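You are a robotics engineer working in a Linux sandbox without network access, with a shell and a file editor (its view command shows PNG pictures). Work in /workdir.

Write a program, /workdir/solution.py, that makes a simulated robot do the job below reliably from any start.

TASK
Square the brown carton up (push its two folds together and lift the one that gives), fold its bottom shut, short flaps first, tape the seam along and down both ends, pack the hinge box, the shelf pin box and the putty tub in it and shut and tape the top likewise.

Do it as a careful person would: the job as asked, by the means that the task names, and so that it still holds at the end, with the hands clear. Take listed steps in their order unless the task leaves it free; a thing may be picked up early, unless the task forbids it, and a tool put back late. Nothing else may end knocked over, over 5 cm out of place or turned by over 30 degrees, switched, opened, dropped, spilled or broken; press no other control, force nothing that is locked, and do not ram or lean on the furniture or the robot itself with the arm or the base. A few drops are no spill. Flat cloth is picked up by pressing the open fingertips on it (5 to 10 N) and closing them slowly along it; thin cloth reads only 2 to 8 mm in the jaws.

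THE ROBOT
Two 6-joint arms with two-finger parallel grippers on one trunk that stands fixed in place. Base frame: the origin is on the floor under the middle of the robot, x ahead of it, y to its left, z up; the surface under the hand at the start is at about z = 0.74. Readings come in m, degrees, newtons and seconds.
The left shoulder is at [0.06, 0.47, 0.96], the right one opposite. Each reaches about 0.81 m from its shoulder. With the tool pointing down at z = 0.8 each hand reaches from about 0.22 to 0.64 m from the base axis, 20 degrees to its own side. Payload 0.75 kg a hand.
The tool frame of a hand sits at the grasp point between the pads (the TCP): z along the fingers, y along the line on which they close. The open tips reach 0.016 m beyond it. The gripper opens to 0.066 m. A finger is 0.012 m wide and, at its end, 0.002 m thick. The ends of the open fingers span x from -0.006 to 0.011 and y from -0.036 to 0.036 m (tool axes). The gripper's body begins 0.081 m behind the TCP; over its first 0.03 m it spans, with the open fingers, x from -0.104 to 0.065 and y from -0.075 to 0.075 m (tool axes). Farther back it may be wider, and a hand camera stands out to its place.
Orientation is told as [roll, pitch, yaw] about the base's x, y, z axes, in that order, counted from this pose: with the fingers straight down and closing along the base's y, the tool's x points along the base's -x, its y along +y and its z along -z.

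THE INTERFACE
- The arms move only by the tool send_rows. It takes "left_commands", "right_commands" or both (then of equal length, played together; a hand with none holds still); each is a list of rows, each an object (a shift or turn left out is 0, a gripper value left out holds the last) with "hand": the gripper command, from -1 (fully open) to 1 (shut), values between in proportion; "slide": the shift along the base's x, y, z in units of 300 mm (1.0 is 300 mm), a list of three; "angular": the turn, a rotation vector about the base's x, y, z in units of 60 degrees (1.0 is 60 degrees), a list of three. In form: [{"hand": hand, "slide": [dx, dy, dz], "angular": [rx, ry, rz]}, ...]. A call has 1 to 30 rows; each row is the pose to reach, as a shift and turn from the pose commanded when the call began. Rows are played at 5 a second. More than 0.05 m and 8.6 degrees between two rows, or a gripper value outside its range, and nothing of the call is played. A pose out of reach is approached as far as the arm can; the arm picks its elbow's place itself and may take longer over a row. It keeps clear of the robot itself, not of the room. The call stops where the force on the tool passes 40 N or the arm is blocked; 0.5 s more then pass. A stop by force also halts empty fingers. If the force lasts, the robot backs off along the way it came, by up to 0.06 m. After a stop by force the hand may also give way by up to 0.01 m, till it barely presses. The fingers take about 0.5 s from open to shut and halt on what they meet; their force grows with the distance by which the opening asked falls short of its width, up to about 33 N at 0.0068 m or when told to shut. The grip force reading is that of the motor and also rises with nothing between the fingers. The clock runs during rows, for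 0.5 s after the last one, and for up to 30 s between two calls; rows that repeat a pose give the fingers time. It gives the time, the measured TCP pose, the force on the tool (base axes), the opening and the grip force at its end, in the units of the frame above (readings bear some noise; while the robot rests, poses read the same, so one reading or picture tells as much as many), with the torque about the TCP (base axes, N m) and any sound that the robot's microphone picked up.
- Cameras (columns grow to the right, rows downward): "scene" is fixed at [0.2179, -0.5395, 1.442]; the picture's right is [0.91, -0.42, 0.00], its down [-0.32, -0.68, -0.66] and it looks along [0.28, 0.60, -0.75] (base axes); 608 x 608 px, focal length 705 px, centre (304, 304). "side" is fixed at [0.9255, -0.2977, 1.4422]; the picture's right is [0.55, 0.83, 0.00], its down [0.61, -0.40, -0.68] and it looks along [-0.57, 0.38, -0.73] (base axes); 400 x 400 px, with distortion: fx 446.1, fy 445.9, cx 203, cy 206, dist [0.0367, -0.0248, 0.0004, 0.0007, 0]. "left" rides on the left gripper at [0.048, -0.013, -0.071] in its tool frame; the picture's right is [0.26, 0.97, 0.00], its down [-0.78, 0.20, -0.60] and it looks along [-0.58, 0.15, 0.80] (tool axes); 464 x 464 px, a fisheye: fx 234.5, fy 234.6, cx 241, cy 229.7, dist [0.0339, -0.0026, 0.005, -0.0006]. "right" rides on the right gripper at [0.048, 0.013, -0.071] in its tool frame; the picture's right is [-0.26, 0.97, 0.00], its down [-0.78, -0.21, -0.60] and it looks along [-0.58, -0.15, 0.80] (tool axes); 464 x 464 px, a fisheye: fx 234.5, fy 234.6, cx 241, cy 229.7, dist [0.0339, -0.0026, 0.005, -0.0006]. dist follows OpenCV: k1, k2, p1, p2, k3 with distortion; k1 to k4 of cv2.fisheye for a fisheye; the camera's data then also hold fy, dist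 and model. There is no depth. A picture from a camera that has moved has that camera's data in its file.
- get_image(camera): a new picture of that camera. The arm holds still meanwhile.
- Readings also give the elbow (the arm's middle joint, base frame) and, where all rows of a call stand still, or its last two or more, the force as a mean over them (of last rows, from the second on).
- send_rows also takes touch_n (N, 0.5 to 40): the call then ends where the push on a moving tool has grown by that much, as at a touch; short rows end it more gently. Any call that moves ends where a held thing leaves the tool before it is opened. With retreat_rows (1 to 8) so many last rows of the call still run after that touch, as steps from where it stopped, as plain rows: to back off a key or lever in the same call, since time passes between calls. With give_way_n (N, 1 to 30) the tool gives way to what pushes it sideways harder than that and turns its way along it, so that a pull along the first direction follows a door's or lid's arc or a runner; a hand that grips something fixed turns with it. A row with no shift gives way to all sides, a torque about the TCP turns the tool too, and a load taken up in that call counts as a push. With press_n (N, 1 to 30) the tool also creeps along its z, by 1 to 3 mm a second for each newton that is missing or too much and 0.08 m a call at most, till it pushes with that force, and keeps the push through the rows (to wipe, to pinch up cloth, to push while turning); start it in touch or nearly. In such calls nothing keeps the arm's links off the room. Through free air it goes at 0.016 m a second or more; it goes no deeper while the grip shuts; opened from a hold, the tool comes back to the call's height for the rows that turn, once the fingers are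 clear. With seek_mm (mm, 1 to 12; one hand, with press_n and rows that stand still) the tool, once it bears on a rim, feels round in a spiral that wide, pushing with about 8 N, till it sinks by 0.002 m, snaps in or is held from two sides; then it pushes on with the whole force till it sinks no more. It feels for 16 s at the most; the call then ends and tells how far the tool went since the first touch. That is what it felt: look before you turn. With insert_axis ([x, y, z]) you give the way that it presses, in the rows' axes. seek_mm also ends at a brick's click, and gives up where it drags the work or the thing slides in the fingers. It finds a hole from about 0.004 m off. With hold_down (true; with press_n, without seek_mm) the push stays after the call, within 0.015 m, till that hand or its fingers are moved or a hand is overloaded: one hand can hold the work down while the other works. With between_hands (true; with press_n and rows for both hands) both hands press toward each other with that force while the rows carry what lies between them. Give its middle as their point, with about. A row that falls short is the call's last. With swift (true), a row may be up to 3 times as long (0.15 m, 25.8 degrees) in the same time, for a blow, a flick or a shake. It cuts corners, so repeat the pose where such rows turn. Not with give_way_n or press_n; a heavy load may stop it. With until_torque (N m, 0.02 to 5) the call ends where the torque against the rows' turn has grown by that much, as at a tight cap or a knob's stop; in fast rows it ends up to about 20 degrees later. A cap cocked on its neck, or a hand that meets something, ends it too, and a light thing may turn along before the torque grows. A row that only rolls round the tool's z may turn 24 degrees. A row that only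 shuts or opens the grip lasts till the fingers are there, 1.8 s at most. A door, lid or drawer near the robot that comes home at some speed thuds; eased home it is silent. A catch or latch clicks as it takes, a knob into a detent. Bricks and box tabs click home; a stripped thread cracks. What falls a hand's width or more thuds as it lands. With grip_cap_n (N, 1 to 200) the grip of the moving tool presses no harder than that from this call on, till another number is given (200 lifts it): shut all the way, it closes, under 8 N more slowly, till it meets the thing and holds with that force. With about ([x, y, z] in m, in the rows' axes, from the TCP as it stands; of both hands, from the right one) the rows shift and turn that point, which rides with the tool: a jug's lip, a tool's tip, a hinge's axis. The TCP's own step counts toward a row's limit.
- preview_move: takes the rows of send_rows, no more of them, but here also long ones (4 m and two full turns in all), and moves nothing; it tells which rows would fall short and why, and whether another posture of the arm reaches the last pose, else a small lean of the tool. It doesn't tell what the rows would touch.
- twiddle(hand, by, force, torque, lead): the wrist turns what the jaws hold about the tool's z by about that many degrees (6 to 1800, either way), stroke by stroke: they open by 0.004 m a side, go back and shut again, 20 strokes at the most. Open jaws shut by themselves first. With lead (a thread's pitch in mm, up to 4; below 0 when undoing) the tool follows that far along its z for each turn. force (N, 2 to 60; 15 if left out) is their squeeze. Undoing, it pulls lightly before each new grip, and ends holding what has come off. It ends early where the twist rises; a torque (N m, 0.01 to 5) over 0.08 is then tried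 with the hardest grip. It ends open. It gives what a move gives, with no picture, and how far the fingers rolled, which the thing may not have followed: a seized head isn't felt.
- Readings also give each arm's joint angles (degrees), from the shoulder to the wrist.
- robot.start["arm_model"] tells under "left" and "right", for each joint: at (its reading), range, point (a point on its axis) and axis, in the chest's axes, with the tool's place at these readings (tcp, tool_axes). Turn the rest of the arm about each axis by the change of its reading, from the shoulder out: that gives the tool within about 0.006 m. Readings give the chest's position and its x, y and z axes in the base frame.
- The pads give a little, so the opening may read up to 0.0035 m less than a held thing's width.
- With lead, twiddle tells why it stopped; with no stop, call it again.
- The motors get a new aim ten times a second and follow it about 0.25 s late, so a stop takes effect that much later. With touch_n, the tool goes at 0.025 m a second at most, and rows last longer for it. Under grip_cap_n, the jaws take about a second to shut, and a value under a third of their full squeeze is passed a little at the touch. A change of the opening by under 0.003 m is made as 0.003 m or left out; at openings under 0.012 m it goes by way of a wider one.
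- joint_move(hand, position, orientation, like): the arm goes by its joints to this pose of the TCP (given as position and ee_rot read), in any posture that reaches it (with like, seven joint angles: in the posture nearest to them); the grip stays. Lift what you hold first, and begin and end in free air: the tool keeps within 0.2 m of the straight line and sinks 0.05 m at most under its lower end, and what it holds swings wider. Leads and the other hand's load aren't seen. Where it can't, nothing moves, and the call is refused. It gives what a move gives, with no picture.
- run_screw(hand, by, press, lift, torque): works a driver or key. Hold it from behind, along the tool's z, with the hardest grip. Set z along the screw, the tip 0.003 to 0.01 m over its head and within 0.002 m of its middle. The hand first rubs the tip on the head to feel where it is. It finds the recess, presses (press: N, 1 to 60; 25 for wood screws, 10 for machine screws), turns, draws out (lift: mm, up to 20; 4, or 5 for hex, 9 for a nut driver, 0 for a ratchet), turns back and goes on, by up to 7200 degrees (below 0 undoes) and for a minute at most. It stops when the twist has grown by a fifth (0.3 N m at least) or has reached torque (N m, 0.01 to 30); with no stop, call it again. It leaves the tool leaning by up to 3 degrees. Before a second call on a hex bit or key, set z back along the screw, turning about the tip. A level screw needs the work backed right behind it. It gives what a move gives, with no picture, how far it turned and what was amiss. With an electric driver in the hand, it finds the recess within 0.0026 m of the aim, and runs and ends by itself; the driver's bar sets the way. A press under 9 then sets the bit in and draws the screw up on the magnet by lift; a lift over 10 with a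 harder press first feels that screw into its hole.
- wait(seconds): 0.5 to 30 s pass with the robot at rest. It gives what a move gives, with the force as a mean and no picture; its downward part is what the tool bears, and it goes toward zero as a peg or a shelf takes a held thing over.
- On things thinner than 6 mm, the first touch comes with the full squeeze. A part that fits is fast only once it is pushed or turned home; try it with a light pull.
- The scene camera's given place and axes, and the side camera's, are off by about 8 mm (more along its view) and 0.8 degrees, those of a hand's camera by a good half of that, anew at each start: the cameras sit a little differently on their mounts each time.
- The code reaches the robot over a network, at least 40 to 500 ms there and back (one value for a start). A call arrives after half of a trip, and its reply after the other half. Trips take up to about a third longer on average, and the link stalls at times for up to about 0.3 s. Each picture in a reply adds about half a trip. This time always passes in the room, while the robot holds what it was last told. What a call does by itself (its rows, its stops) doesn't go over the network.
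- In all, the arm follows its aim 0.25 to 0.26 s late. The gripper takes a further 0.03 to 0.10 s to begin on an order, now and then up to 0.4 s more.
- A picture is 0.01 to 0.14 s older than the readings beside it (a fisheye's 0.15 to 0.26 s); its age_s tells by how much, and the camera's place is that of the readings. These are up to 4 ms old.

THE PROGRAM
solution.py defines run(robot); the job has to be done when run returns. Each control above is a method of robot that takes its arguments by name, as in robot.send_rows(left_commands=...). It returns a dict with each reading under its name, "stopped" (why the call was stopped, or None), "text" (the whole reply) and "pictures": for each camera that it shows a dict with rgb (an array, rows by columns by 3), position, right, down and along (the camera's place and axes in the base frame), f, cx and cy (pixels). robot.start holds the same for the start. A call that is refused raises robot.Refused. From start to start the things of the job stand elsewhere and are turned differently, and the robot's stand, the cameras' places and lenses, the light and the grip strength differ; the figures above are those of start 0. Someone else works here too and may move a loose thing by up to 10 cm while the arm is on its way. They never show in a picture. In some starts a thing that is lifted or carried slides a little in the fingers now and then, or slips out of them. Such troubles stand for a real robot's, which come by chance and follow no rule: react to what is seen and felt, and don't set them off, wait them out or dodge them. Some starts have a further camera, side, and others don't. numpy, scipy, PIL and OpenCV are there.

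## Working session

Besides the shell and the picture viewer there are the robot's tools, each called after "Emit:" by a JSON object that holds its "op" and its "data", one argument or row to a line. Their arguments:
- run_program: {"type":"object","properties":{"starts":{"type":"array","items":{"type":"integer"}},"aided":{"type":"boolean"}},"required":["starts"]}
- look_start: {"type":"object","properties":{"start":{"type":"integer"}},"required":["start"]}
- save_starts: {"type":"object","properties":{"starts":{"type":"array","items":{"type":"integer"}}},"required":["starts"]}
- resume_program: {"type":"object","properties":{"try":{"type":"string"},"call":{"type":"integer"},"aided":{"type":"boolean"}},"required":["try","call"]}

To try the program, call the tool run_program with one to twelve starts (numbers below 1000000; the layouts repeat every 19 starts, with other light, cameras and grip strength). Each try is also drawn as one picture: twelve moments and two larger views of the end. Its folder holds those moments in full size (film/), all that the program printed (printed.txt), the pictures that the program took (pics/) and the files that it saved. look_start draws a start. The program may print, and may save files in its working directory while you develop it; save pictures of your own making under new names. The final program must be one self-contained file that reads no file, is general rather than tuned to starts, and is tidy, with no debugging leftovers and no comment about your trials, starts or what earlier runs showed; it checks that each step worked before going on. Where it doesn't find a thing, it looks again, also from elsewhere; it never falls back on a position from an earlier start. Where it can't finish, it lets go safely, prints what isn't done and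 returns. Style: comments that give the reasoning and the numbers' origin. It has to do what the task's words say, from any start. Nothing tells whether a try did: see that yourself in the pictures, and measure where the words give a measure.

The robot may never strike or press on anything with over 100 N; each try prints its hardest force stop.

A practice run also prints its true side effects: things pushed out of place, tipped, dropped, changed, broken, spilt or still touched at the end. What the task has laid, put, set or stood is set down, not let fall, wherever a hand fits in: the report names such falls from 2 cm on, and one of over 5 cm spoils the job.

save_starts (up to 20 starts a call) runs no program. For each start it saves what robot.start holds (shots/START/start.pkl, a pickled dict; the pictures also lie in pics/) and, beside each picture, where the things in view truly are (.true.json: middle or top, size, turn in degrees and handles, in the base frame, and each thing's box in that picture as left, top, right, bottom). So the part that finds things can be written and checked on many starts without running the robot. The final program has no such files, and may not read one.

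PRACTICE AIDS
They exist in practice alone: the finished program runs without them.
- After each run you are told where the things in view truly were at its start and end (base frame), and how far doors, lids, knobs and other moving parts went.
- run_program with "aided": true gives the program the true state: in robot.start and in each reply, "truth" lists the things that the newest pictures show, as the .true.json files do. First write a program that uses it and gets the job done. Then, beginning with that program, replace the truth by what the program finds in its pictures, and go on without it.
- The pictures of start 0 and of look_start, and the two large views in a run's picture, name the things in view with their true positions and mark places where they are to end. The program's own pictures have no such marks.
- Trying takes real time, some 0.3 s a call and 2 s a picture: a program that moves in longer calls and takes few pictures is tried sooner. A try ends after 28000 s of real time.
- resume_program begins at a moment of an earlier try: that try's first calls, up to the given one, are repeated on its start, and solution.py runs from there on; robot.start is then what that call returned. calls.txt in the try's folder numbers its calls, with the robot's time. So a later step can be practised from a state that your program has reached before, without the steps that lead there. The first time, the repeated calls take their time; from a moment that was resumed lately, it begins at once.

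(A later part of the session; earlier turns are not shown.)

```bash
cd /workdir && cat src/e_shut.py src/g_pack.py dbg/spy.py ex/g1.py mk.sh
```

```text
# ---------------------------------------------------------------- folding
def at_short_flap(carton, hand, lean, off=0, z=-0.01, push=0):
    """The lower fingertip braces the wall under the crease; the upper one sweeps the flap as the hand rises."""
    s, R = SIDE[hand], leaning(hand, lean, 0, -15)
    return carton.pose(vec(0.025, s * (END + off), z) - s * 0.034 * R[:, 1], R, push * R[:, 2])


def crease_short_flaps(body, carton):
    both(body, at_short_flap, carton, [(30, 0.08, 0.08), (60, 0.045)], grip=OPEN)
    body.settle(*HANDS)
    both(body, at_short_flap, carton, [(60, 0.03)] + [(lean, 0, -0.01, 4) for lean in (60, 45, 30, 15, 5)], speed=0.04)
    body.pause(SETTING)
    both(body, at_short_flap, carton, [(10, 0.018, 0.03), (40, 0.06, 0.03)])


def gap_at_corner(angle, inset):
    """Across and up from the fingertip on the short flap to the one on the long flap."""
    radius = np.interp(angle, (0, 30), (0.04, 0.06))
    return inset + BOARD - radius * sin(angle), (radius * cos(angle) + 0.005) / sin(57)


def at_corner(carton, hand, angle, down=0, out=0, up=0, inset=0.037):
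    """One fingertip pins the short flap; the hand rolls about it, so that the other sweeps a long flap."""
    s, gap = SIDE[hand], gap_at_corner(angle, inset)
    R = leaning(hand, 57, s * atan2(*gap))
    to_middle = -s * (min(0.066, math.hypot(*gap)) / 2 + 0.002) * R[:, 1] - 0.0035 * R[:, 0]
    return carton.pose(vec(s * (SHORT / 2 - inset), s * (0.085 + out), up - 0.005) + to_middle, R, -down * Z)


def catch_short_flaps(body, carton):
    both(body, at_corner, carton, [(-14, 0, 0.075, 0.05)], grip=OPEN)
    body.settle(*HANDS)
    both(body, at_corner, carton, [(-14, 0, 0, 0.03), (-14, 2), (-14, 10)], speed=0.05)
    both(body, at_corner, carton, [(angle, 10) for angle in (0, 10, 20, 30)])
    for angle in (40, 50):
        both(body, at_corner, carton, [(angle, 10)], grip=opening(math.hypot(*gap_at_corner(angle, 0.037))))
    body.pause(SETTING)
    both(body, at_corner, carton, [(30, 8), (10, 8), (-14, 8), (-14, 0)], grip=OPEN)
    both(body, at_corner, carton, [(-14, 0, 0.003, 0.02, 0.047), (-14, 0, 0.05, 0.05, 0.05)], speed=0.04)


def on_long_flap(carton, hand, angle, push=0, up=0):
    s, R = SIDE[hand], leaning(hand, 45, 0, -12)
    along, out = vec(-s * sin(angle), 0, cos(angle)), vec(s * cos(angle), 0, sin(angle))
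    crease = vec(s * (SHORT + BOARD) / 2, -s * 0.007, up)
    return carton.pose(crease + 0.053 * along + 0.005 * out - 0.0035 * R[:, 0], R, -push * out)


def crease_long_flaps(body, carton):
    both(body, on_long_flap, carton, [(5, 0, 0.05)], grip=SHUT)
    body.settle(*HANDS)
    both(body, on_long_flap, carton, [(5,)] + [(angle, min(5, angle / 8)) for angle in range(20, 91, 10)], speed=0.04)
    body.pause(SETTING)
    both(body, on_long_flap, carton, [(70,), (50,), (35, 0, 0.03)], speed=0.06)


def fold_shut(body, carton, bench):
    """Creased card springs back by two fifths, so the flaps are folded in three stages. The long ones end
    as a roof at about 50 degrees over the short ones, which one hand can then press flat."""
    for _ in range(7):
        carton = shift(body, carton, bench, bench.middle, (0.03, 0.035, 13))
        if carton.long >= 15:
            stage, hoped = crease_long_flaps, carton._replace(short=85, long=50)
        elif carton.short >= 30:
            stage, hoped = catch_short_flaps, carton._replace(short=85, long=25)
        else:
            stage, hoped = crease_short_flaps, carton._replace(short=55)
        with body.attempt(*HANDS):
            stage(body, carton)
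        carton = find_carton(body, hoped, carton)
        if carton.long >= 40:
            return carton
    raise Unfinished("the flaps do not stay folded")


# ---------------------------------------------------------------- packing
def over_good(good, top, up=0):
    """Across its width at its middle, 8 mm deep, with the hand pitched as it will be in the carton."""
    yaw = -70 if good.colour is yellow else wrap(atan2(top.R[1, 0], top.R[0, 0]) + 45, 180) - 45
    R = turn(yaw * Z) @ leaning("left", 0, 0, -good.pitch)
    return Pose(top.p + (up - 0.008) * Z - 0.0035 * R[:, 0], R)


def in_carton(carton, good, z):
    """The gripper's 0.15 m rail goes in along the seam, so the hand tilts to reach toward an end. Its pitch keeps
    the bracket over the far flap, and once the camera is inside it moves off the near flap."""
    x, y = good.berth
    return carton.pose(vec(np.interp(z, (-0.03, 0.01), (x, x - 0.014)), y, z), leaning("left", -280 * y, 0, -good.pitch))


def put_in(body, carton, good):
    far = find_good(body, good)
    body.move(left=[over_good(good, far, 0.2), over_good(good, far, 0.06)])
    top, contrast = fit_good(body.look("left"), good)
    if contrast < SURE or np.linalg.norm(top.p - far.p) > 0.035:
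        raise Hindered(f"the {good.name} is no longer where it was seen")
    body.move(0.06, left=over_good(good, top, 0.02))
    body.settle("left")
    body.move(0.04, left=over_good(good, top))
    body.settle("left")
    body.grip("left", SHUT, grip_cap_n=14)      # light card and thin plastic
    if abs(body.left.width - good.size[1]) > 0.006:
        raise Hindered(f"the jaws missed the {good.name}")
    body.move(0.12, left=[over_good(good, top, 0.2), in_carton(carton, good, 0.13)])
    body.settle("left")


def set_down(body, carton, good):
    """The bracket comes to rest on the far flap with the good about a centimetre over the floor."""
    body.move(0.06, left=[in_carton(carton, good, z) for z in (0.13, 0.01, -0.03, 0.13 * abs(good.berth[1]) - 0.072)])
    body.grip("left", opening(good.size[1] + 0.01))
    body.move(0.08, left=[in_carton(carton, good, z) for z in (-0.03, 0.01, 0.13)])


def pack(body, carton, bench, good):
    for _ in range(5):
        carton = shift(body, carton, bench, bench.for_packing, (0.03, 0.035, 13))
        body.move(right=Pose(vec(0.39, carton.y - 0.26, 1.07), leaning("right", 42, 0, 6)))
        try:
            put_in(body, carton, good)
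            set_down(body, carton, good)
        except Hindered as reason:
            print("Backing off:", reason)
            if body.left.pose.p[2] > TABLE + 0.08 and body.left.width > 0.02 and body.left.width < 0.06:
                body.withdraw("left")
                set_down(body, carton, good)
            body.grip("left", OPEN)
            body.withdraw("left")
        body.grip("left", OPEN, grip_cap_n=200)
        carton = find_carton(body, carton)
        if lies_inside(body.look(*HANDS), carton, good):
            return carton
    raise Unfinished(f"the {good.name} is not in the carton")


# ---------------------------------------------------------------- the job
def run(robot):
    body = Body(robot)
    to_do = ["square the carton up", "fold the bottom shut", "tape the bottom",
             *(f"pack the {good.name}" for good in GOODS), "fold the top shut", "tape the top"]
    try:
        for _ in job(body):
            print("Done:", to_do.pop(0))
    except (Unfinished, Hindered) as reason:
        body.right.steer()
        body.withdraw(*HANDS)
        print(f"Gave up, as {reason}. Not done:", "; ".join(to_do))


def job(body):
    """Yields after each of the task's steps."""
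    carton, bench = survey(body), Bench(body)
    carton = square_up(body, carton, bench.middle)
    yield
    carton = tip_over(body, carton, bench)
    carton = fold_shut(body, carton, bench)
    yield
    carton = seal(body, carton, bench)
    yield
    for _ in range(2):
        carton = tip_over(body, carton, bench)
    for good in GOODS:
        carton = pack(body, carton, bench, good)
        yield
    carton = fold_shut(body, carton, bench)
    yield
    seal(body, carton, bench)
    yield
# ---- development only
import pickle, sys, builtins, traceback
for _k, _v in list(globals().items()):
    if isinstance(_v, type) and _v.__module__ == __name__: _v.__module__ = 'builtins'; setattr(builtins, _k, _v)
np.set_printoptions(precision=3, suppress=True, linewidth=170)
LOG = []; DRY = False
def log(*a): LOG.append(f'[{S.n}] ' + ' '.join(map(str, a))); DRY and builtins.print(LOG[-1])
def print(*a): log('PRINT', *a)
def where(k=1):
    f = sys._getframe(); out = []
    while f:
        if f.f_globals is globals() and f.f_code.co_name not in ('f', 'w', 'move', 'call', 'where', 'note', 'both', 'look', '<genexpr>', 'roll', '<lambda>') and f.f_code.co_name[0] != '_': out.append(f'{f.f_code.co_name}:{f.f_lineno - f.f_code.co_firstlineno}')
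        f = f.f_back
    return '<'.join(out[:k])
class Spy:
    def __init__(s, robot):
        s.r = robot; s.start = robot.start; s.Refused = robot.Refused; s.n = 0; s.truth = {}; s.seen = set(); s.pics = []; s.calls = []; s.body = None; s.heard = []; s.rest = {}
    def note(s, rep):
        T = {t['name'].replace('brown carton ', ''): t for t in rep.get('truth') or []}
        if T: s.truth.update(T); s.seen = set(T)
        for k, h in (('red tape gun', 'right'), ('returns board', ''), *((g.name, 'left') for g in GOODS)):
            if k in T:
                c = vec(*T[k]['centre']); held = h and .015 < rep.get(h + '_width', s.body.arms[h].width if s.body else 1) < .056 and (h == 'right' or np.linalg.norm(c - s.body.arms[h].reading[0]) < .25)
                boxed = h == 'left' and 'inside' in s.truth and np.linalg.norm((c - s.truth['inside']['top'])[:2]) < .13
                if k in s.rest and np.linalg.norm(c - s.rest[k]) > .004 and not held and not boxed: log('MOVED', k, mm(s.rest[k]), mm(c), 't', T[k].get('tilt'), where(2))
                if k not in s.rest or np.linalg.norm(c - s.rest[k]) > .004: s.rest[k] = c
    def __getattr__(s, name):
        def f(**kw):
            try: rep = getattr(s.r, name)(**kw)
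            except s.Refused as e: log('REFUSED', where(2), e); raise
            s.n += 1; s.note(rep)
            if rep.get('stopped'): log('STOP', where(2), rep['stopped'][:100])
            if rep.get('heard'): s.heard.append(rep['heard'])
            for k in rep:
                if k not in s.start and k not in ('taken', 'stops so far', 'heard') and not k.startswith('stopped') and 'mean force' not in k and 'joints allow' not in k: log('KEY', where(2), k[:28], ':', str(rep[k])[:90])
            if name == 'get_image':
                c = kw['camera']; a = s.body.arms.get(c)
                s.pics.append(dict(n=s.n, tag=where(2), cam=c, data={k: v for k, v in rep['pictures'][c].items() if k != 'rgb'}, joints=a and a.joints, error=a and a.error, cast=a and a.cast, truth=dict(s.truth), seen=s.seen, poses={h: a.pose for h, a in s.body.arms.items()}))
            elif 'left_position' in rep:
                s.calls.append(dict(n=s.n, where=where(2), rep={k: v for k, v in rep.items() if k not in ('pictures', 'text')}, arms={h: dict(a.__dict__) for h, a in s.body.arms.items()}))
            return rep
        return f
def mm(v): return '(' + ' '.join(f'{a * 1000:.0f}' for a in v) + ')'
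def i3(v): return mm(np.array(v) / 1000)
def state():
    T = {k: S.truth[k] for k in S.seen}; out = []
    for n, t in sorted(T.items(), key=lambda a: a[0].split()[::-1]):
        if 'flap' in n and min(abs(t['now']), abs(t['now'] - 91)) > 1.5: out.append(''.join(w[0] for w in n.split()[:2]).upper() + f"={t['now']:.0f}")
    w = [t['now'] if n != 'back wall' else 180 - t['now'] for n, t in T.items() if 'wall' in n]
    if w and abs(w[0] - 90) > 1.5: out.append(f'W={w[0]:.0f}')
    h = S.heard; S.heard = []
    return ' '.join(out + h)
def st(tag='', hs=HANDS):
    log(tag, ' '.join(h[0].upper() + mm(a.pose[0]) + 'e' + mm(a.pose[0] - a.aim[0]) + 'F' + i3(a.force) for h, a in S.body.arms.items() if h in hs), state())
def mark(name, **more):
    if not DRY: pickle.dump(dict(n=S.n, arms={h: dict(a.__dict__) for h, a in S.body.arms.items()}, truth=S.truth, **more), open(f'mark_{name}.pkl', 'wb'))
def gun_true(G0):
    t=S.truth['red tape gun']; c=np.array(t['centre']); h=np.array(t['handles'][0])
    def res(x):
        G=turn(x)@G0
        return np.r_[(G@vec(0.0931,0.0176,0)-(c-h))*1000, wrap(atan2(G[1,0],G[0,0])-t['yaw'])*math.hypot(G[0,0],G[1,0])*1.5, (acos(G[2,2])-t['tilt'])*1.5, x*0.005]
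    G=turn(least_squares(res,np.ones(3)).x)@G0
    return Pose((h+c-G@vec(0.0931,0.0176,0))/2+G@vec(.2346,-.033,0),G)
def true_carton(c):
    T = S.truth; w = [T[k]['centre'] for k in ('brown carton', 'back wall')] if {'brown carton', 'back wall'} <= S.seen else [T[k]['centre'] for k in ('left wall', 'right wall')]
    if c.wall < 80 and 'left wall' in T: w = [T[k]['pivot'] for k in ('front top flap', 'front bottom flap')]
    return c.at((*np.mean(w, 0)[:2], c.yaw + wrap(T.get('brown carton', T.get('inside'))['yaw'] - 90 - c.yaw, 180)))
def after(name):
    def deco(hook):
        fn = globals()[name]
        def w(*a, **k):
            out = fn(*a, **k)
            try: DRY or hook(out, *a)
            except Exception as e: S.truth and log('hook', name, repr(e))
            return out
        globals()[name] = w
    return deco
def _carton(c):
    return f'{mm(c[:2])} {c.yaw:.0f} {"lying" if c.lying else ""} s{c.short} l{c.long} w{c.wall:.0f}' + (' err' + i3(np.subtract(c[:3], true_carton(c)[:3]) * (1000, 1000, 1)) if S.truth else '')
@after('survey')
def _(c, b): log('flat', _carton(c), *[i3(a.error[:6]) for a in b.arms.values()])
@after('fit_carton')
def _(out, views, guesses): S.pics[-1]['guesses'] = [tuple(g) for g in guesses]; mark(S.n, c=out[0]); log(where(2).split('<')[1], _carton(out[0]), f'q{out[1]:.2f}', state())
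@after('fit_lying_gun')
def _(out, views): g = out[0]; log(where(), mm(g.p[:2]), round(atan2(g.R[1, 0], g.R[0, 0])), f'q{out[1]:.2f}', 'err' + mm(g.p - gun_true(g.R).p) if S.truth else '')
@after('fit_held_gun')
def _(out, v, g0, tips): g = out[0]; log(where(2), 'moved', mm(g.R.T @ (g.p - g0.p)), f'q{out[1]:.2f}', 'err' + mm(g.R.T @ (g.p - gun_true(g.R).p)) if S.truth else '')
@after('fit_good')
def _(out, views, g): log(where(), g.name, mm(out[0].p), f'q{out[1]:.2f}', 'err' + mm(out[0].p - S.truth[g.name]['centre'] - g.size[2] / 2 * Z) if S.truth else '')
@after('bare_spots')
def _(out, views, c): S.pics[-1]['carton'] = tuple(c); log('BARE', out)
def _goods(c): return ' '.join(f"{k[:5]}{mm(c.R.T @ (vec(*t['centre']) - vec(c.x, c.y, 0)))}t{t.get('tilt')}" for k, t in S.truth.items() if k in S.seen and k in [g.name for g in GOODS] and abs(t['centre'][1] - c.y) < .15)
@after('lies_inside')
def _(out, views, c, g): log('inside', out, _goods(c))
@after('roll')
def _(out, b, c, *stn):
    a = b.right; t = gun_true(a.pose.R) if S.truth else a.pose; G = c.R.T @ t.R
    if S.truth: c = true_carton(c)
    log('  roll', mm(stn[-1][:2]), mm(c.R.T @ (t.p - c.rim - .002 * Z)), round(atan2(-G[1, 0], -G[2, 0])), 'slip', mm(c.R.T @ (t.p - a.pose.p)), 'F', i3(c.R.T @ a.force), state())
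_contrast = Sight.contrast
def _c(s, *a):
    q = _contrast(s, *a)
    if q < .62 and where().split(':')[0] in ('reach_folds', 'tape', 'survey'): log('  check', where(), f'{q:.2f}')
    return q
Sight.contrast = _c
_init = Body.__init__
def _i(b, robot): _init(b, robot); S.body = b
Body.__init__ = _i
_run = run
def run(robot):
    global S, M
    S = Spy(robot); S.note(robot.start)
    try:
        if 'main' in globals():
            b = Body(S)
            if RESUME:
                M = pickle.loads(RESUME); S.n = M['n']; S.truth = {**M['truth'], **S.truth}; b.unsure = set()
                for h in HANDS: b.arms[h].__dict__.update(M['arms'][h])
                b.read(robot.start)
            main(b)
        else: _run(S)
    except Exception as e: log('EXC', repr(e), [f'{f.name}:{f.lineno}' for f in traceback.extract_tb(e.__traceback__)][1:])
    finally:
        if not DRY:
            pickle.dump(S.pics, open('pics.pkl', 'wb')); pickle.dump(S.calls, open('calls.pkl', 'wb')); open('log.txt', 'w').write('\n'.join(LOG) + '\n'); builtins.print(LOG[-1])
def deepen_grip(body, by):
    R = turn(-135 * Z) @ turn(90 * Y) @ turn(-40 * Z)
    body.move(0.06, right=Pose(vec(*GUN_STANDS, TABLE + 0.025), R, 3 * Z))
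    sight_gun(body)
    body.move(0.03, right=Pose(vec(*GUN_STANDS, TABLE + 0.012), R))
    gun = body.right.pose
    body.right.steer()
    body.grip("right", opening(0.028))
    p, H, _ = body.right.aim
    body.move(0.03, right=Pose(p - by * R[:, 2] + .008 * R[:, 0], H))
    body.settle("right")
    body.grip("right", SHUT)
    body.right.steer(gun)
def main(b):
    c = M['c'] if DRY else find_carton(b, M['c'])
    gun = take_gun(b, find_gun(b))
    b.move(0.08, right=standing_up(gun))
    deepen_grip(b, .025)
    mark('deep', c=c, gun=gun)
    tape(b, c)
    lift_off(b, c)
#!/bin/bash
# ./mk.sh ex/eN.py [mark.pkl]
cd /workdir; (cat src/*.py dbg/spy.py; python3 -c "
import sys
print('RESUME =', repr(open(sys.argv[1],'rb').read()) if len(sys.argv)>1 else None)" $2; cat $1) > solution.py; python3 -m py_compile solution.py
[ -n "$2" ] && python3 -c "from dev import *;print('call',pickle.load(open('$2','rb'))['n'])"; true
```

```bash
cd /workdir; cat dev.py; ls ex runs | head -120
```

```text
import glob,pickle,sys,time
for f in sorted(glob.glob('/workdir/src/*.py')): exec(compile(open(f).read(),f,'exec'))
import builtins
for _k, _v in list(globals().items()):
    if isinstance(_v, type) and _v.__module__ == __name__: _v.__module__ = 'builtins'; setattr(builtins, _k, _v)
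np.set_printoptions(precision=2,suppress=True,linewidth=170)
def rpy2R(rpy): return Rotation.from_euler('xyz', rpy, degrees=True).as_matrix() @ DOWN
def img(v): return np.ascontiguousarray(np.clip(v.rgb*140,0,255).astype(np.uint8)[...,::-1])
def tile(ims,cols,f='/workdir/v/a.png',s=1):
    ims=list(ims)+[ims[0]*0]*(-len(ims)%cols)
    m=np.vstack([np.hstack(ims[i:i+cols]) for i in range(0,len(ims),cols)]); cv2.imwrite(f,cv2.resize(m,None,fx=s,fy=s,interpolation=cv2.INTER_AREA))
def path_q(hand, poses, q0=None):
    q = vec(40,0,90,0,80,30) if q0 is None else q0; out=[]; far=0
    P=[poses[0]]
    for a,b in zip(poses,poses[1:]): P+=between(a,b,max(1,int(max(np.linalg.norm(turn_of(b.R@a.R.T))/2,np.linalg.norm(a.p-b.p)/.01))))
    for p in P:
        q=inverse(hand,p.p-TIP*p.R[:,2],p.R,q); out.append(q); far=max(far,np.linalg.norm(forward(hand,q)[0]-(p.p-TIP*p.R[:,2])))
    return np.array(out),far
def show_q(tag,hand,poses,q0=None):
    Q,far=path_q(hand,poses,q0)
    print(tag,hand[0],'start',Q[0].round(),'end',Q[-1].round(),'margin',np.minimum(Q-JOINT_MIN,JOINT_MAX-Q).min(0).round(),'min|q6|',np.abs(Q[:,4]).min().round(),'step',np.abs(np.diff(Q,axis=0)).max().round(),'FAR' if far>1e-4 else '')
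    return Q[-1]
def V(p): return View(p['cam'],p['data'],p['joints'],p['error'],p.get('cast',vec(.98,1,.94)))
def over(v,faces,vote=None,crop=True):
    m=next(Sight.masks(type('s',(),{'views':[v]}),faces)); i=img(v) if vote is None else cv2.cvtColor(np.uint8(127+127*vote),cv2.COLOR_GRAY2BGR)
    i[m>cv2.erode(m,np.ones((3,3)))]=(255,0,255) if vote is not None else (0,255,0)
    return cv2.resize(i[0:260,100:360] if crop else i,(400,400),interpolation=cv2.INTER_AREA if not crop else cv2.INTER_LINEAR)
def pics(*runs):
    out=[]
    for D in [D for r in runs for D in sorted(glob.glob(f'runs/{r}'+'*'*('_' not in r)))]:
        P=pickle.load(open(D+'/pics.pkl','rb')); F=sorted([f for f in glob.glob(D+'/pics/*.png') if '/000_' not in f],key=lambda f:int(f.split('/')[-1].split('_')[0]))
        for i,p in enumerate(P):
            if 'rgb' not in p['data']: p['data']['rgb']=cv2.imread(F[i-len(P)])[...,::-1]
            out.append((D[5:],p))
    return out
def gun_true(G0,truth):
    t=truth['red tape gun']; c=np.array(t['centre']); h=np.array(t['handles'][0])
    def res(x):
        G=turn(x)@G0
        return np.r_[(G@vec(0.0931,0.0176,0)-(c-h))*1000, wrap(atan2(G[1,0],G[0,0])-t['yaw'])*math.hypot(G[0,0],G[1,0])*1.5, (acos(G[2,2])-t['tilt'])*1.5, x*0.005]
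    G=turn(least_squares(res,np.ones(3)).x)@G0
    return Pose((h+c-G@vec(0.0931,0.0176,0))/2+G@vec(.2346,-.033,0),G)
ex:
e1.py
e2.py
e3.py
e4.py
e5.py
e6.py
e7.py
f1.py
f10.py
f11.py
f12.py
f13.py
f14.py
f15.py
f16.py
f17.py
f18.py
f19.py
f2.py
f20.py
f21.py
f3.py
f4.py
f5.py
f6.py
f7.py
f8.py
f9.py
g.py
g1.py
none.py
old_e_shut.txt

runs:
002_start0
003_start0
004_start0
005_start0
006_start0
007_start0
008_start0
009_start0
010_start0
011_start0
011_start1
011_start9
012_start0
013_start0
014_start0
015_start0
016_start0
017_start0
018_start0
019_start0
020_start0
021_start0
022_start0
023_start0
024_start0
025_start0
026_start0
027_start0
028_start0
029_start0
030_start0
031_start0
032_start0
033_start0
034_start0
035_start0
036_start0
037_start0
038_start0
039_start0
040_start0
041_start0
042_start0
043_start0
044_start0
045_start1
045_start2
045_start3
046_start2
047_start1
048_start1
049_start1
050_start1
051_start1
052_start1
053_start4
053_start5
053_start6
053_start7
054_start4
054_start5
054_start7
054_start8
055_start5
```

```bash
cd /workdir && cat gunlog.py hp.py dry.py lg.sh sub.py; ls runs/054_start5 runs/054_start5/film
```

```text
"""python3 gunlog.py RUN_start lo hi : gun pose in the jaws (truth)"""
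from dev import *
def mm(v): return '(' + ' '.join(f'{a * 1000:.0f}' for a in v) + ')'
D=sorted(glob.glob('/workdir/runs/'+sys.argv[1]+'*'))[-1]; lo,hi=map(int,sys.argv[2:4])
for c in pickle.load(open(D+'/calls.pkl','rb')):
    r=c['rep']; T={t['name'].replace('brown carton ',''):t for t in r.get('truth') or []}
    if lo<=c['n']<=hi and 'red tape gun' in T and 'pause' not in c['where']:
        a=Arm('right'); a.__dict__.update(c['arms']['right']); a.read(r)
        p,R=forward('right',a.joints+a.error[:6]); tip=p+TIP*R[:,2]
        g=gun_true(a.pose.R if np.linalg.norm(a.point)>.1 else np.eye(3),T); H=R@DOWN@turn(180*Z)
        C=turn((T['inside']['yaw']-90)*Z) if 'inside' in T else C
        print(c['n'],c['where'].split('<')[0][-12:],'tip',mm(g.R.T@(tip-g.p)+ROLLER),'rot',mm(turn_of(H.T@g.R)/1000),f"w{a.width*1000:.1f} g{r['right_grip_force']:.0f}",'F',mm(C.T@a.force/1000),'M',mm(H.T@vec(*r['right_moment'])/10),r.get('heard') or '')
"""python3 hp.py RUN[_startN] tagpart[/cam] | n | lo-hi ... [F] -> v/a.png of upper-middle crops (F=full)"""
from dev import *
full='F' in sys.argv; ims=[]
for D,p in pics(sys.argv[1]):
    for a in sys.argv[2:]:
        t,_,c=a.partition('/'); r=t.split('-')
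        if (int(r[0])<=p['n']<=int(r[-1]) if r[0].isdigit() else t in p['tag']) and p['cam'].startswith(c):
            i=np.asarray(p['data']['rgb'])[...,::-1]; ims.append((i if full else i[0:260,100:360],f"{D[9:]} {p['n']} {p['tag'][:14]} {p['cam'][0]}"))
s=400 if len(ims)<=8 else 266 if len(ims)<=24 else 200
tile([cv2.putText(cv2.resize(i,(s,s),interpolation=cv2.INTER_AREA),t,(3,14),0,.45,(0,255,255)) for i,t in ims],min(1600//s,len(ims)))
"""kinematic dry run of solution.py: python3 dry.py [-v]"""
import sys,pickle,copy
from scipy.spatial import cKDTree
exec(compile(open('/workdir/solution.py').read(),'solution.py','exec'))
DRY=True; print=builtins.print; _cf=Arm.command_for
def box(lo,hi,d=.008):
    g=[np.linspace(a,b,max(2,int((b-a)/d)+2)) for a,b in zip(lo,hi)]
    P=np.stack(np.meshgrid(*g,indexing='ij'),-1); m=np.ones(P.shape[:3],bool); m[1:-1,1:-1,1:-1]=0; return P[m]
BODY={'rail':box((-.025,-.075,.095),(.025,.075,.125)),'bracket':np.r_[box((-.10,-.025,.105),(-.06,.025,.15)),box((-.12,-.025,.125),(-.03,.025,.155))],'cam':box((.025,-.025,.09),(.065,.025,.115)),'wrist':box((-.035,-.035,.125),(.035,.035,.24),.014)}
def cloud(a,w):
    p,R=forward(a.hand,a.goal+a.error[:6]); out=dict(BODY)
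    out['finger']=np.array([(x,s*y,h) for h in np.arange(0,.091,.0075) for s in (1,-1) for x in np.linspace(max(-.002-.385*h,-.032),min(.009+.25*h,.03),4) for y in (w/2+.087*h,w/2+min(.003+.385*h,.025))])
    out={k:p+(v*(1,1,-1)+TIP*Z)@R.T for k,v in out.items()}
    q=a.goal; e=(SHOULDER+UPPER_ARM*(turn(q[0]*Z)@turn((q[1]+ELBOW_KINK-90)*Y))[:,0])*(1,-SIDE[a.hand],1); wr=p-WRIST_TO_TCP*R[:,2]
    F=axes(e-wr,Z+.01*X); out['fore']=wr+box((-.03,-.03,0),(.03,.03,.33),.02)@F.T
    if np.linalg.norm(a.point)>.1:
        G=R@a.frame; r=p+R@a.point; t=np.linspace(0,6.28,30)
        g=np.r_[box((-.06,-.011,-.015),(.06,.011,.015)),box((.222,-.045,-.027),(.247,-.005,.027)),*[np.c_[.129+.055*np.cos(t),.027+.055*np.sin(t),0*t+z] for z in (-.027,0,.027)]]
        out['gun']=r+(g-ROLLER)@G.T
    return out
def carton_cloud(rim,short=None,long=None):
    short=rim.short if short is None else short; long=rim.long if long is None else long
    P=[box((-.0785,-.1135,TABLE-rim.rim[2] if not rim.lying else -.178),(.0785,.1135,0),.005)]; P[0]=P[0][(abs(P[0][:,0])>.078)|(abs(P[0][:,1])>.113)]
    for s in (1,-1):
        for r in np.linspace(0,.076,14):
            P+=[np.array([(s*(.077-r*sin(long)),y,r*cos(long)) for y in np.linspace(-.107,.107,40)]),np.array([(x,s*(.112-r*sin(short)),r*cos(short)-.0035) for x in np.linspace(-.072,.072,28)])]
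    return rim.rim+np.concatenate(P)@rim.R.T
WORLD={}
def world(name,*a,**k):
    if not a: WORLD.pop(name,0)
    else: WORLD[name]=cKDTree(carton_cloud(*a,**k) if name=='carton' else box(*a))
GYAW=float(([a[2:] for a in sys.argv if a[:2]=='g=']+[8])[0]); FLAT=vec(.38,float(([a[2:] for a in sys.argv if a[:2]=='y=']+[-.02])[0]),0); import warnings; warnings.simplefilter('ignore')
world('goods',(.22,FLAT[1]+.279,.74),(.56,.46,.792)); world('roll',(.3,-.45,.74),(.5,FLAT[1]-.213,.798))
lg={}; W={'left':.066,'right':.066}; last={}
def note(k,v,lim):
    if v<lim: lg[k]=min(lg.get(k,9e9),v)
def check(a,pose):
    q0=a.goal; out=_cf(a,pose); q=a.goal; h=a.hand[0].upper()
    qc=inverse(a.hand,*out,q)
    note(h+' elbow',min(q[2],qc[2]),42); note(h+' q6',abs(q[4]),10); note(h+' -step',-np.abs(q-q0).max()*(not fake.jumping),-22)
    for i,m in enumerate(np.minimum(q-JOINT_MIN,JOINT_MAX-q)):
        if i!=2: note(f'{h} lim{(1,2,4,5,6,7)[i]}',m,9)
    fake.clouds[a.hand].append(copy.copy(a))
    return out
Arm.command_for=check
class Fake:
    Refused=RuntimeError; jumping=False
    def __init__(s): s.start=pickle.load(open('shots/0/start.pkl','rb')); s.clouds={h:[] for h in HANDS}; s.t=0; s.start['truth']=None
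    def reply(s,arms=None):
        r={'stopped':None}
        for h in HANDS:
            q=arms[h]['goal'] if arms else S.body.arms[h].goal; p,R=forward(h,q)
            r.update({h+'_position':p,h+'_ee_rot':Rotation.from_matrix(R@DOWN).as_euler('xyz',degrees=True),h+'_joint angles':np.insert(q,2,0),h+'_wrist_force':[0,0,0],h+'_width':max(W[h],getattr(s,'held',0)*(h=='left'))})
        return r
    def scan(s):
        n=max(map(len,s.clouds.values())); s.t+=n/5+.7
        for i in sorted({*range(0,n,2),n-1}):
            C={h:cloud(s.clouds[h][i] if len(s.clouds[h])>i else S.body.arms[h],W[h]) for h in HANDS}
            T=cKDTree(np.concatenate(list(C['right'].values())))
            for k,P in C['left'].items(): note('hands:'+k,T.query(P,distance_upper_bound=.03)[0].min()*1000,22)
            for h in HANDS:
                if not s.clouds[h]: continue
                for k,P in C[h].items():
                    t=h[0].upper()+k+'/'
                    if k!='finger': note(t+'table',(P[:,2].min()-TABLE)*1000,12)
                    note(t+'plate',np.maximum(P[:,0]-.17,P[:,2]-.83).min()*1000,12)
                    note(t+'placard',np.maximum(.61+(P[:,2]-.74)*.3-P[:,0],np.maximum(abs(P[:,1])-.26,P[:,2]-1.02)).min()*1000,12)
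                    for w,T in WORLD.items():
                        if k!='finger' and not (k=='gun' and (w=='roll' or 'tape' in where(3))): note(t+w,T.query(P,distance_upper_bound=.02)[0].min()*1000,9)
        if lg or '-v' in sys.argv:
            print(f'<{S.n+1}>',where(4).split('<',2)[2],', '.join(f'{k} {v:.0f}' for k,v in lg.items()),*([h[0].upper()+i3(a.goal) for h,a in S.body.arms.items() if s.clouds[h]] if '-v' in sys.argv else []))
        lg.clear(); s.clouds={h:[] for h in HANDS}
    def send_rows(s,**k):
        for h in HANDS:
            rows=k.get(h+'_commands',[]); prev=(np.zeros(3),np.eye(3))
            for r in rows:
                now=(vec(*r['slide'])*.3,turn(vec(*r['angular'])*60))
                note(h+' -rowmm',-np.linalg.norm(now[0]-prev[0])*1000,-47); note(h+' -rowdeg',-np.linalg.norm(turn_of(now[1]@prev[1].T)),-8.2); prev=now
                if 'hand' in r: W[h]=float(np.clip(.03-.04*r['hand'],0,.066))
        s.scan(); return s.reply()
    def joint_move(s,**k): lg.pop(k['hand'][0].upper()+' -step',0); s.scan(); s.t+=3; return s.reply()
    def wait(s,seconds): s.t+=seconds; return s.reply()
    def get_image(s,camera): return {'pictures':s.start['pictures']}
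fake=Fake()
if RESUME: fake.start.update(fake.reply(pickle.loads(RESUME)['arms']))
def arg(k,d): return float(([a[len(k)+1:] for a in sys.argv if a.startswith(k+'=')]+[d])[0])
def survey(b):
    for x,y,z,*t in SURVEY: b.move(**{h: Pose(vec(x, SIDE[h] * y, z), leaning(h, *t)) for h in HANDS})
    return Carton(arg('x',.38),FLAT[1]-.075,arg('yaw',0),True,0,0,0,2)
Body.look=lambda b,*h:[None]*len(h)
class Sight:
    def __init__(s,*a): pass
    def contrast(s,*a): return 1
def fit_carton(v,g):
    c=g[0]; k=where(2).split('<')[1].split(':')[0]; world('carton')
    if not c.lying and (c.yaw>30 or c.lower and not c.short): world('carton',c,*((90,90) if c.yaw>30 else ()))
    return c,1
fit_lying_gun=lambda v:(lying_gun(arg('gx',.43),FLAT[1]-arg('gap',.213)-.055,GYAW),1)
fit_held_gun=lambda v,g,t:(g,1); bare_spots=lambda *a:[]; lies_inside=lambda *a:True
def fit_good(v,g): fake.held=g.size[1]; return Pose(vec(arg('px',.43)-.085*GOODS.index(g),arg('py',.38),.752+g.size[2]),turn(arg('pyaw',90)*Z)),1
holds_gun=lambda b:W['right']<.03
if __name__=='__main__':
    run(fake); print('time',round(fake.t),'calls',S.n)
#!/bin/bash
# ./lg.sh RUN : short logs (drops good-looking vision lines)
for d in /workdir/runs/$1*; do echo "== $d"; python3 - $d/log.txt <<'P'
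import sys,re
rolls=[]
for l in open(sys.argv[1]):
    l=l.rstrip(); q=re.search(r' q(-?[\d.]+)',l); e=re.search(r'err\(([^)]*)\)',l)
    if '  roll' in l:
        m=re.match(r'\[\d+\]\s+roll \(.*?\) (\(.*?\)) (-?\d+) slip.*? F \(.*?\)(.*)',l); rolls.append(m[1]+m[2]+m[3].replace('rip','r').replace(',','').replace(' ','')); continue
    if rolls: print('  rolls',*rolls); rolls=[]
    if 'Done:' in l: continue
    if q and float(q[1])>.6 and (not e or max(abs(float(x)) for x in e[1].split())<8) and re.search('find_g|put_in|take_gun|pack:',l): continue
    print(l[:170])
P
done
def sub(f,a,b):
    f='/workdir/'+(f if '/' in f else [x for x in __import__('glob').glob('src/*.py') if x[4:].startswith(f)][0])
    s=open(f).read(); assert s.count(a)==1,(f,a,s.count(a)); open(f,'w').write(s.replace(a,b))
runs/054_start5:
calls.pkl
calls.txt
film
film.png
log.txt
mark_107.pkl
mark_117.pkl
mark_126.pkl
mark_179.pkl
mark_192.pkl
mark_205.pkl
mark_216.pkl
mark_225.pkl
mark_281.pkl
mark_291.pkl
mark_304.pkl
mark_315.pkl
mark_324.pkl
mark_38.pkl
mark_384.pkl
mark_442.pkl
mark_66.pkl
mark_75.pkl
mark_85.pkl
mark_93.pkl
pics
pics.pkl
printed.txt
solution.py

runs/054_start5/film:
00_0s.png
01_37s.png
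02_81s.png
03_110s.png
04_166s.png
05_241s.png
06_338s.png
07_466s.png
08_646s.png
09_764s.png
10_903s.png
11_1012s.png
```

```bash
cd /workdir && grep -n "roll\|sight_gun\|BARE" runs/053_start6/log.txt | cut -c1-150 | head -40
```

```text
61:[248] sight_gun:4<tape:2 moved (-0 3 -16) q0.52 err(-1 1 1)
63:[254]   roll (-150 -58) (-8 -143 -59) -6 slip (2 2 -0) F (1 -1 -1) 
64:[255]   roll (-126 -58) (-3 -124 -69) 4 slip (9 -21 -6) F (5 -5 -7) 
65:[256]   roll (-126 -40) (-1 -126 -52) 4 slip (13 -24 -8) F (1 -6 -10) rip
66:[257]   roll (-126 -20) (-3 -126 -32) 5 slip (12 -25 -7) F (1 -5 -10) rip
67:[258]   roll (-126 0) (-3 -125 -11) 4 slip (13 -24 -7) F (2 -6 -10) rip
68:[259]   roll (-112 23) (2 -95 19) -6 slip (15 1 -4) F (2 -0 -10) 
69:[260]   roll (-80 12) (1 -61 12) -4 slip (12 6 -2) F (-2 -2 6) rip
70:[265]   roll (100 12) (-10 94 10) 29 slip (-8 -1 -3) F (-3 -4 8) rip, rip, rip, rip rip
71:[266]   roll (105 12) (-12 100 11) 64 slip (-11 -4 -2) F (-5 -6 2) 
72:[267]   roll (126 -3) (-8 129 -35) 52 slip (-18 15 -19) F (1 6 -2) rip
73:[268]   roll (126 -20) (-10 129 -52) 52 slip (-21 15 -19) F (-0 6 -1) rip
74:[269]   roll (126 -40) (-8 129 -73) 47 slip (-19 17 -18) F (4 10 -5) 
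75:[270]   roll (126 -40) (-10 133 -68) 39 slip (-20 20 -16) F (5 11 -6) snap
76:[271]   roll (137 -40) (-15 166 -63) 38 slip (-15 19 -17) F (-6 -6 -2) 
78:[274]   roll (-170 75) (-19 -152 70) -4 slip (-3 13 -1) F (-6 1 -6) 
79:[279] sight_gun:4<lay_gun_down:10 moved (2 -7 -2) q0.47 err(1 5 -7)
81:[292] BARE []
```

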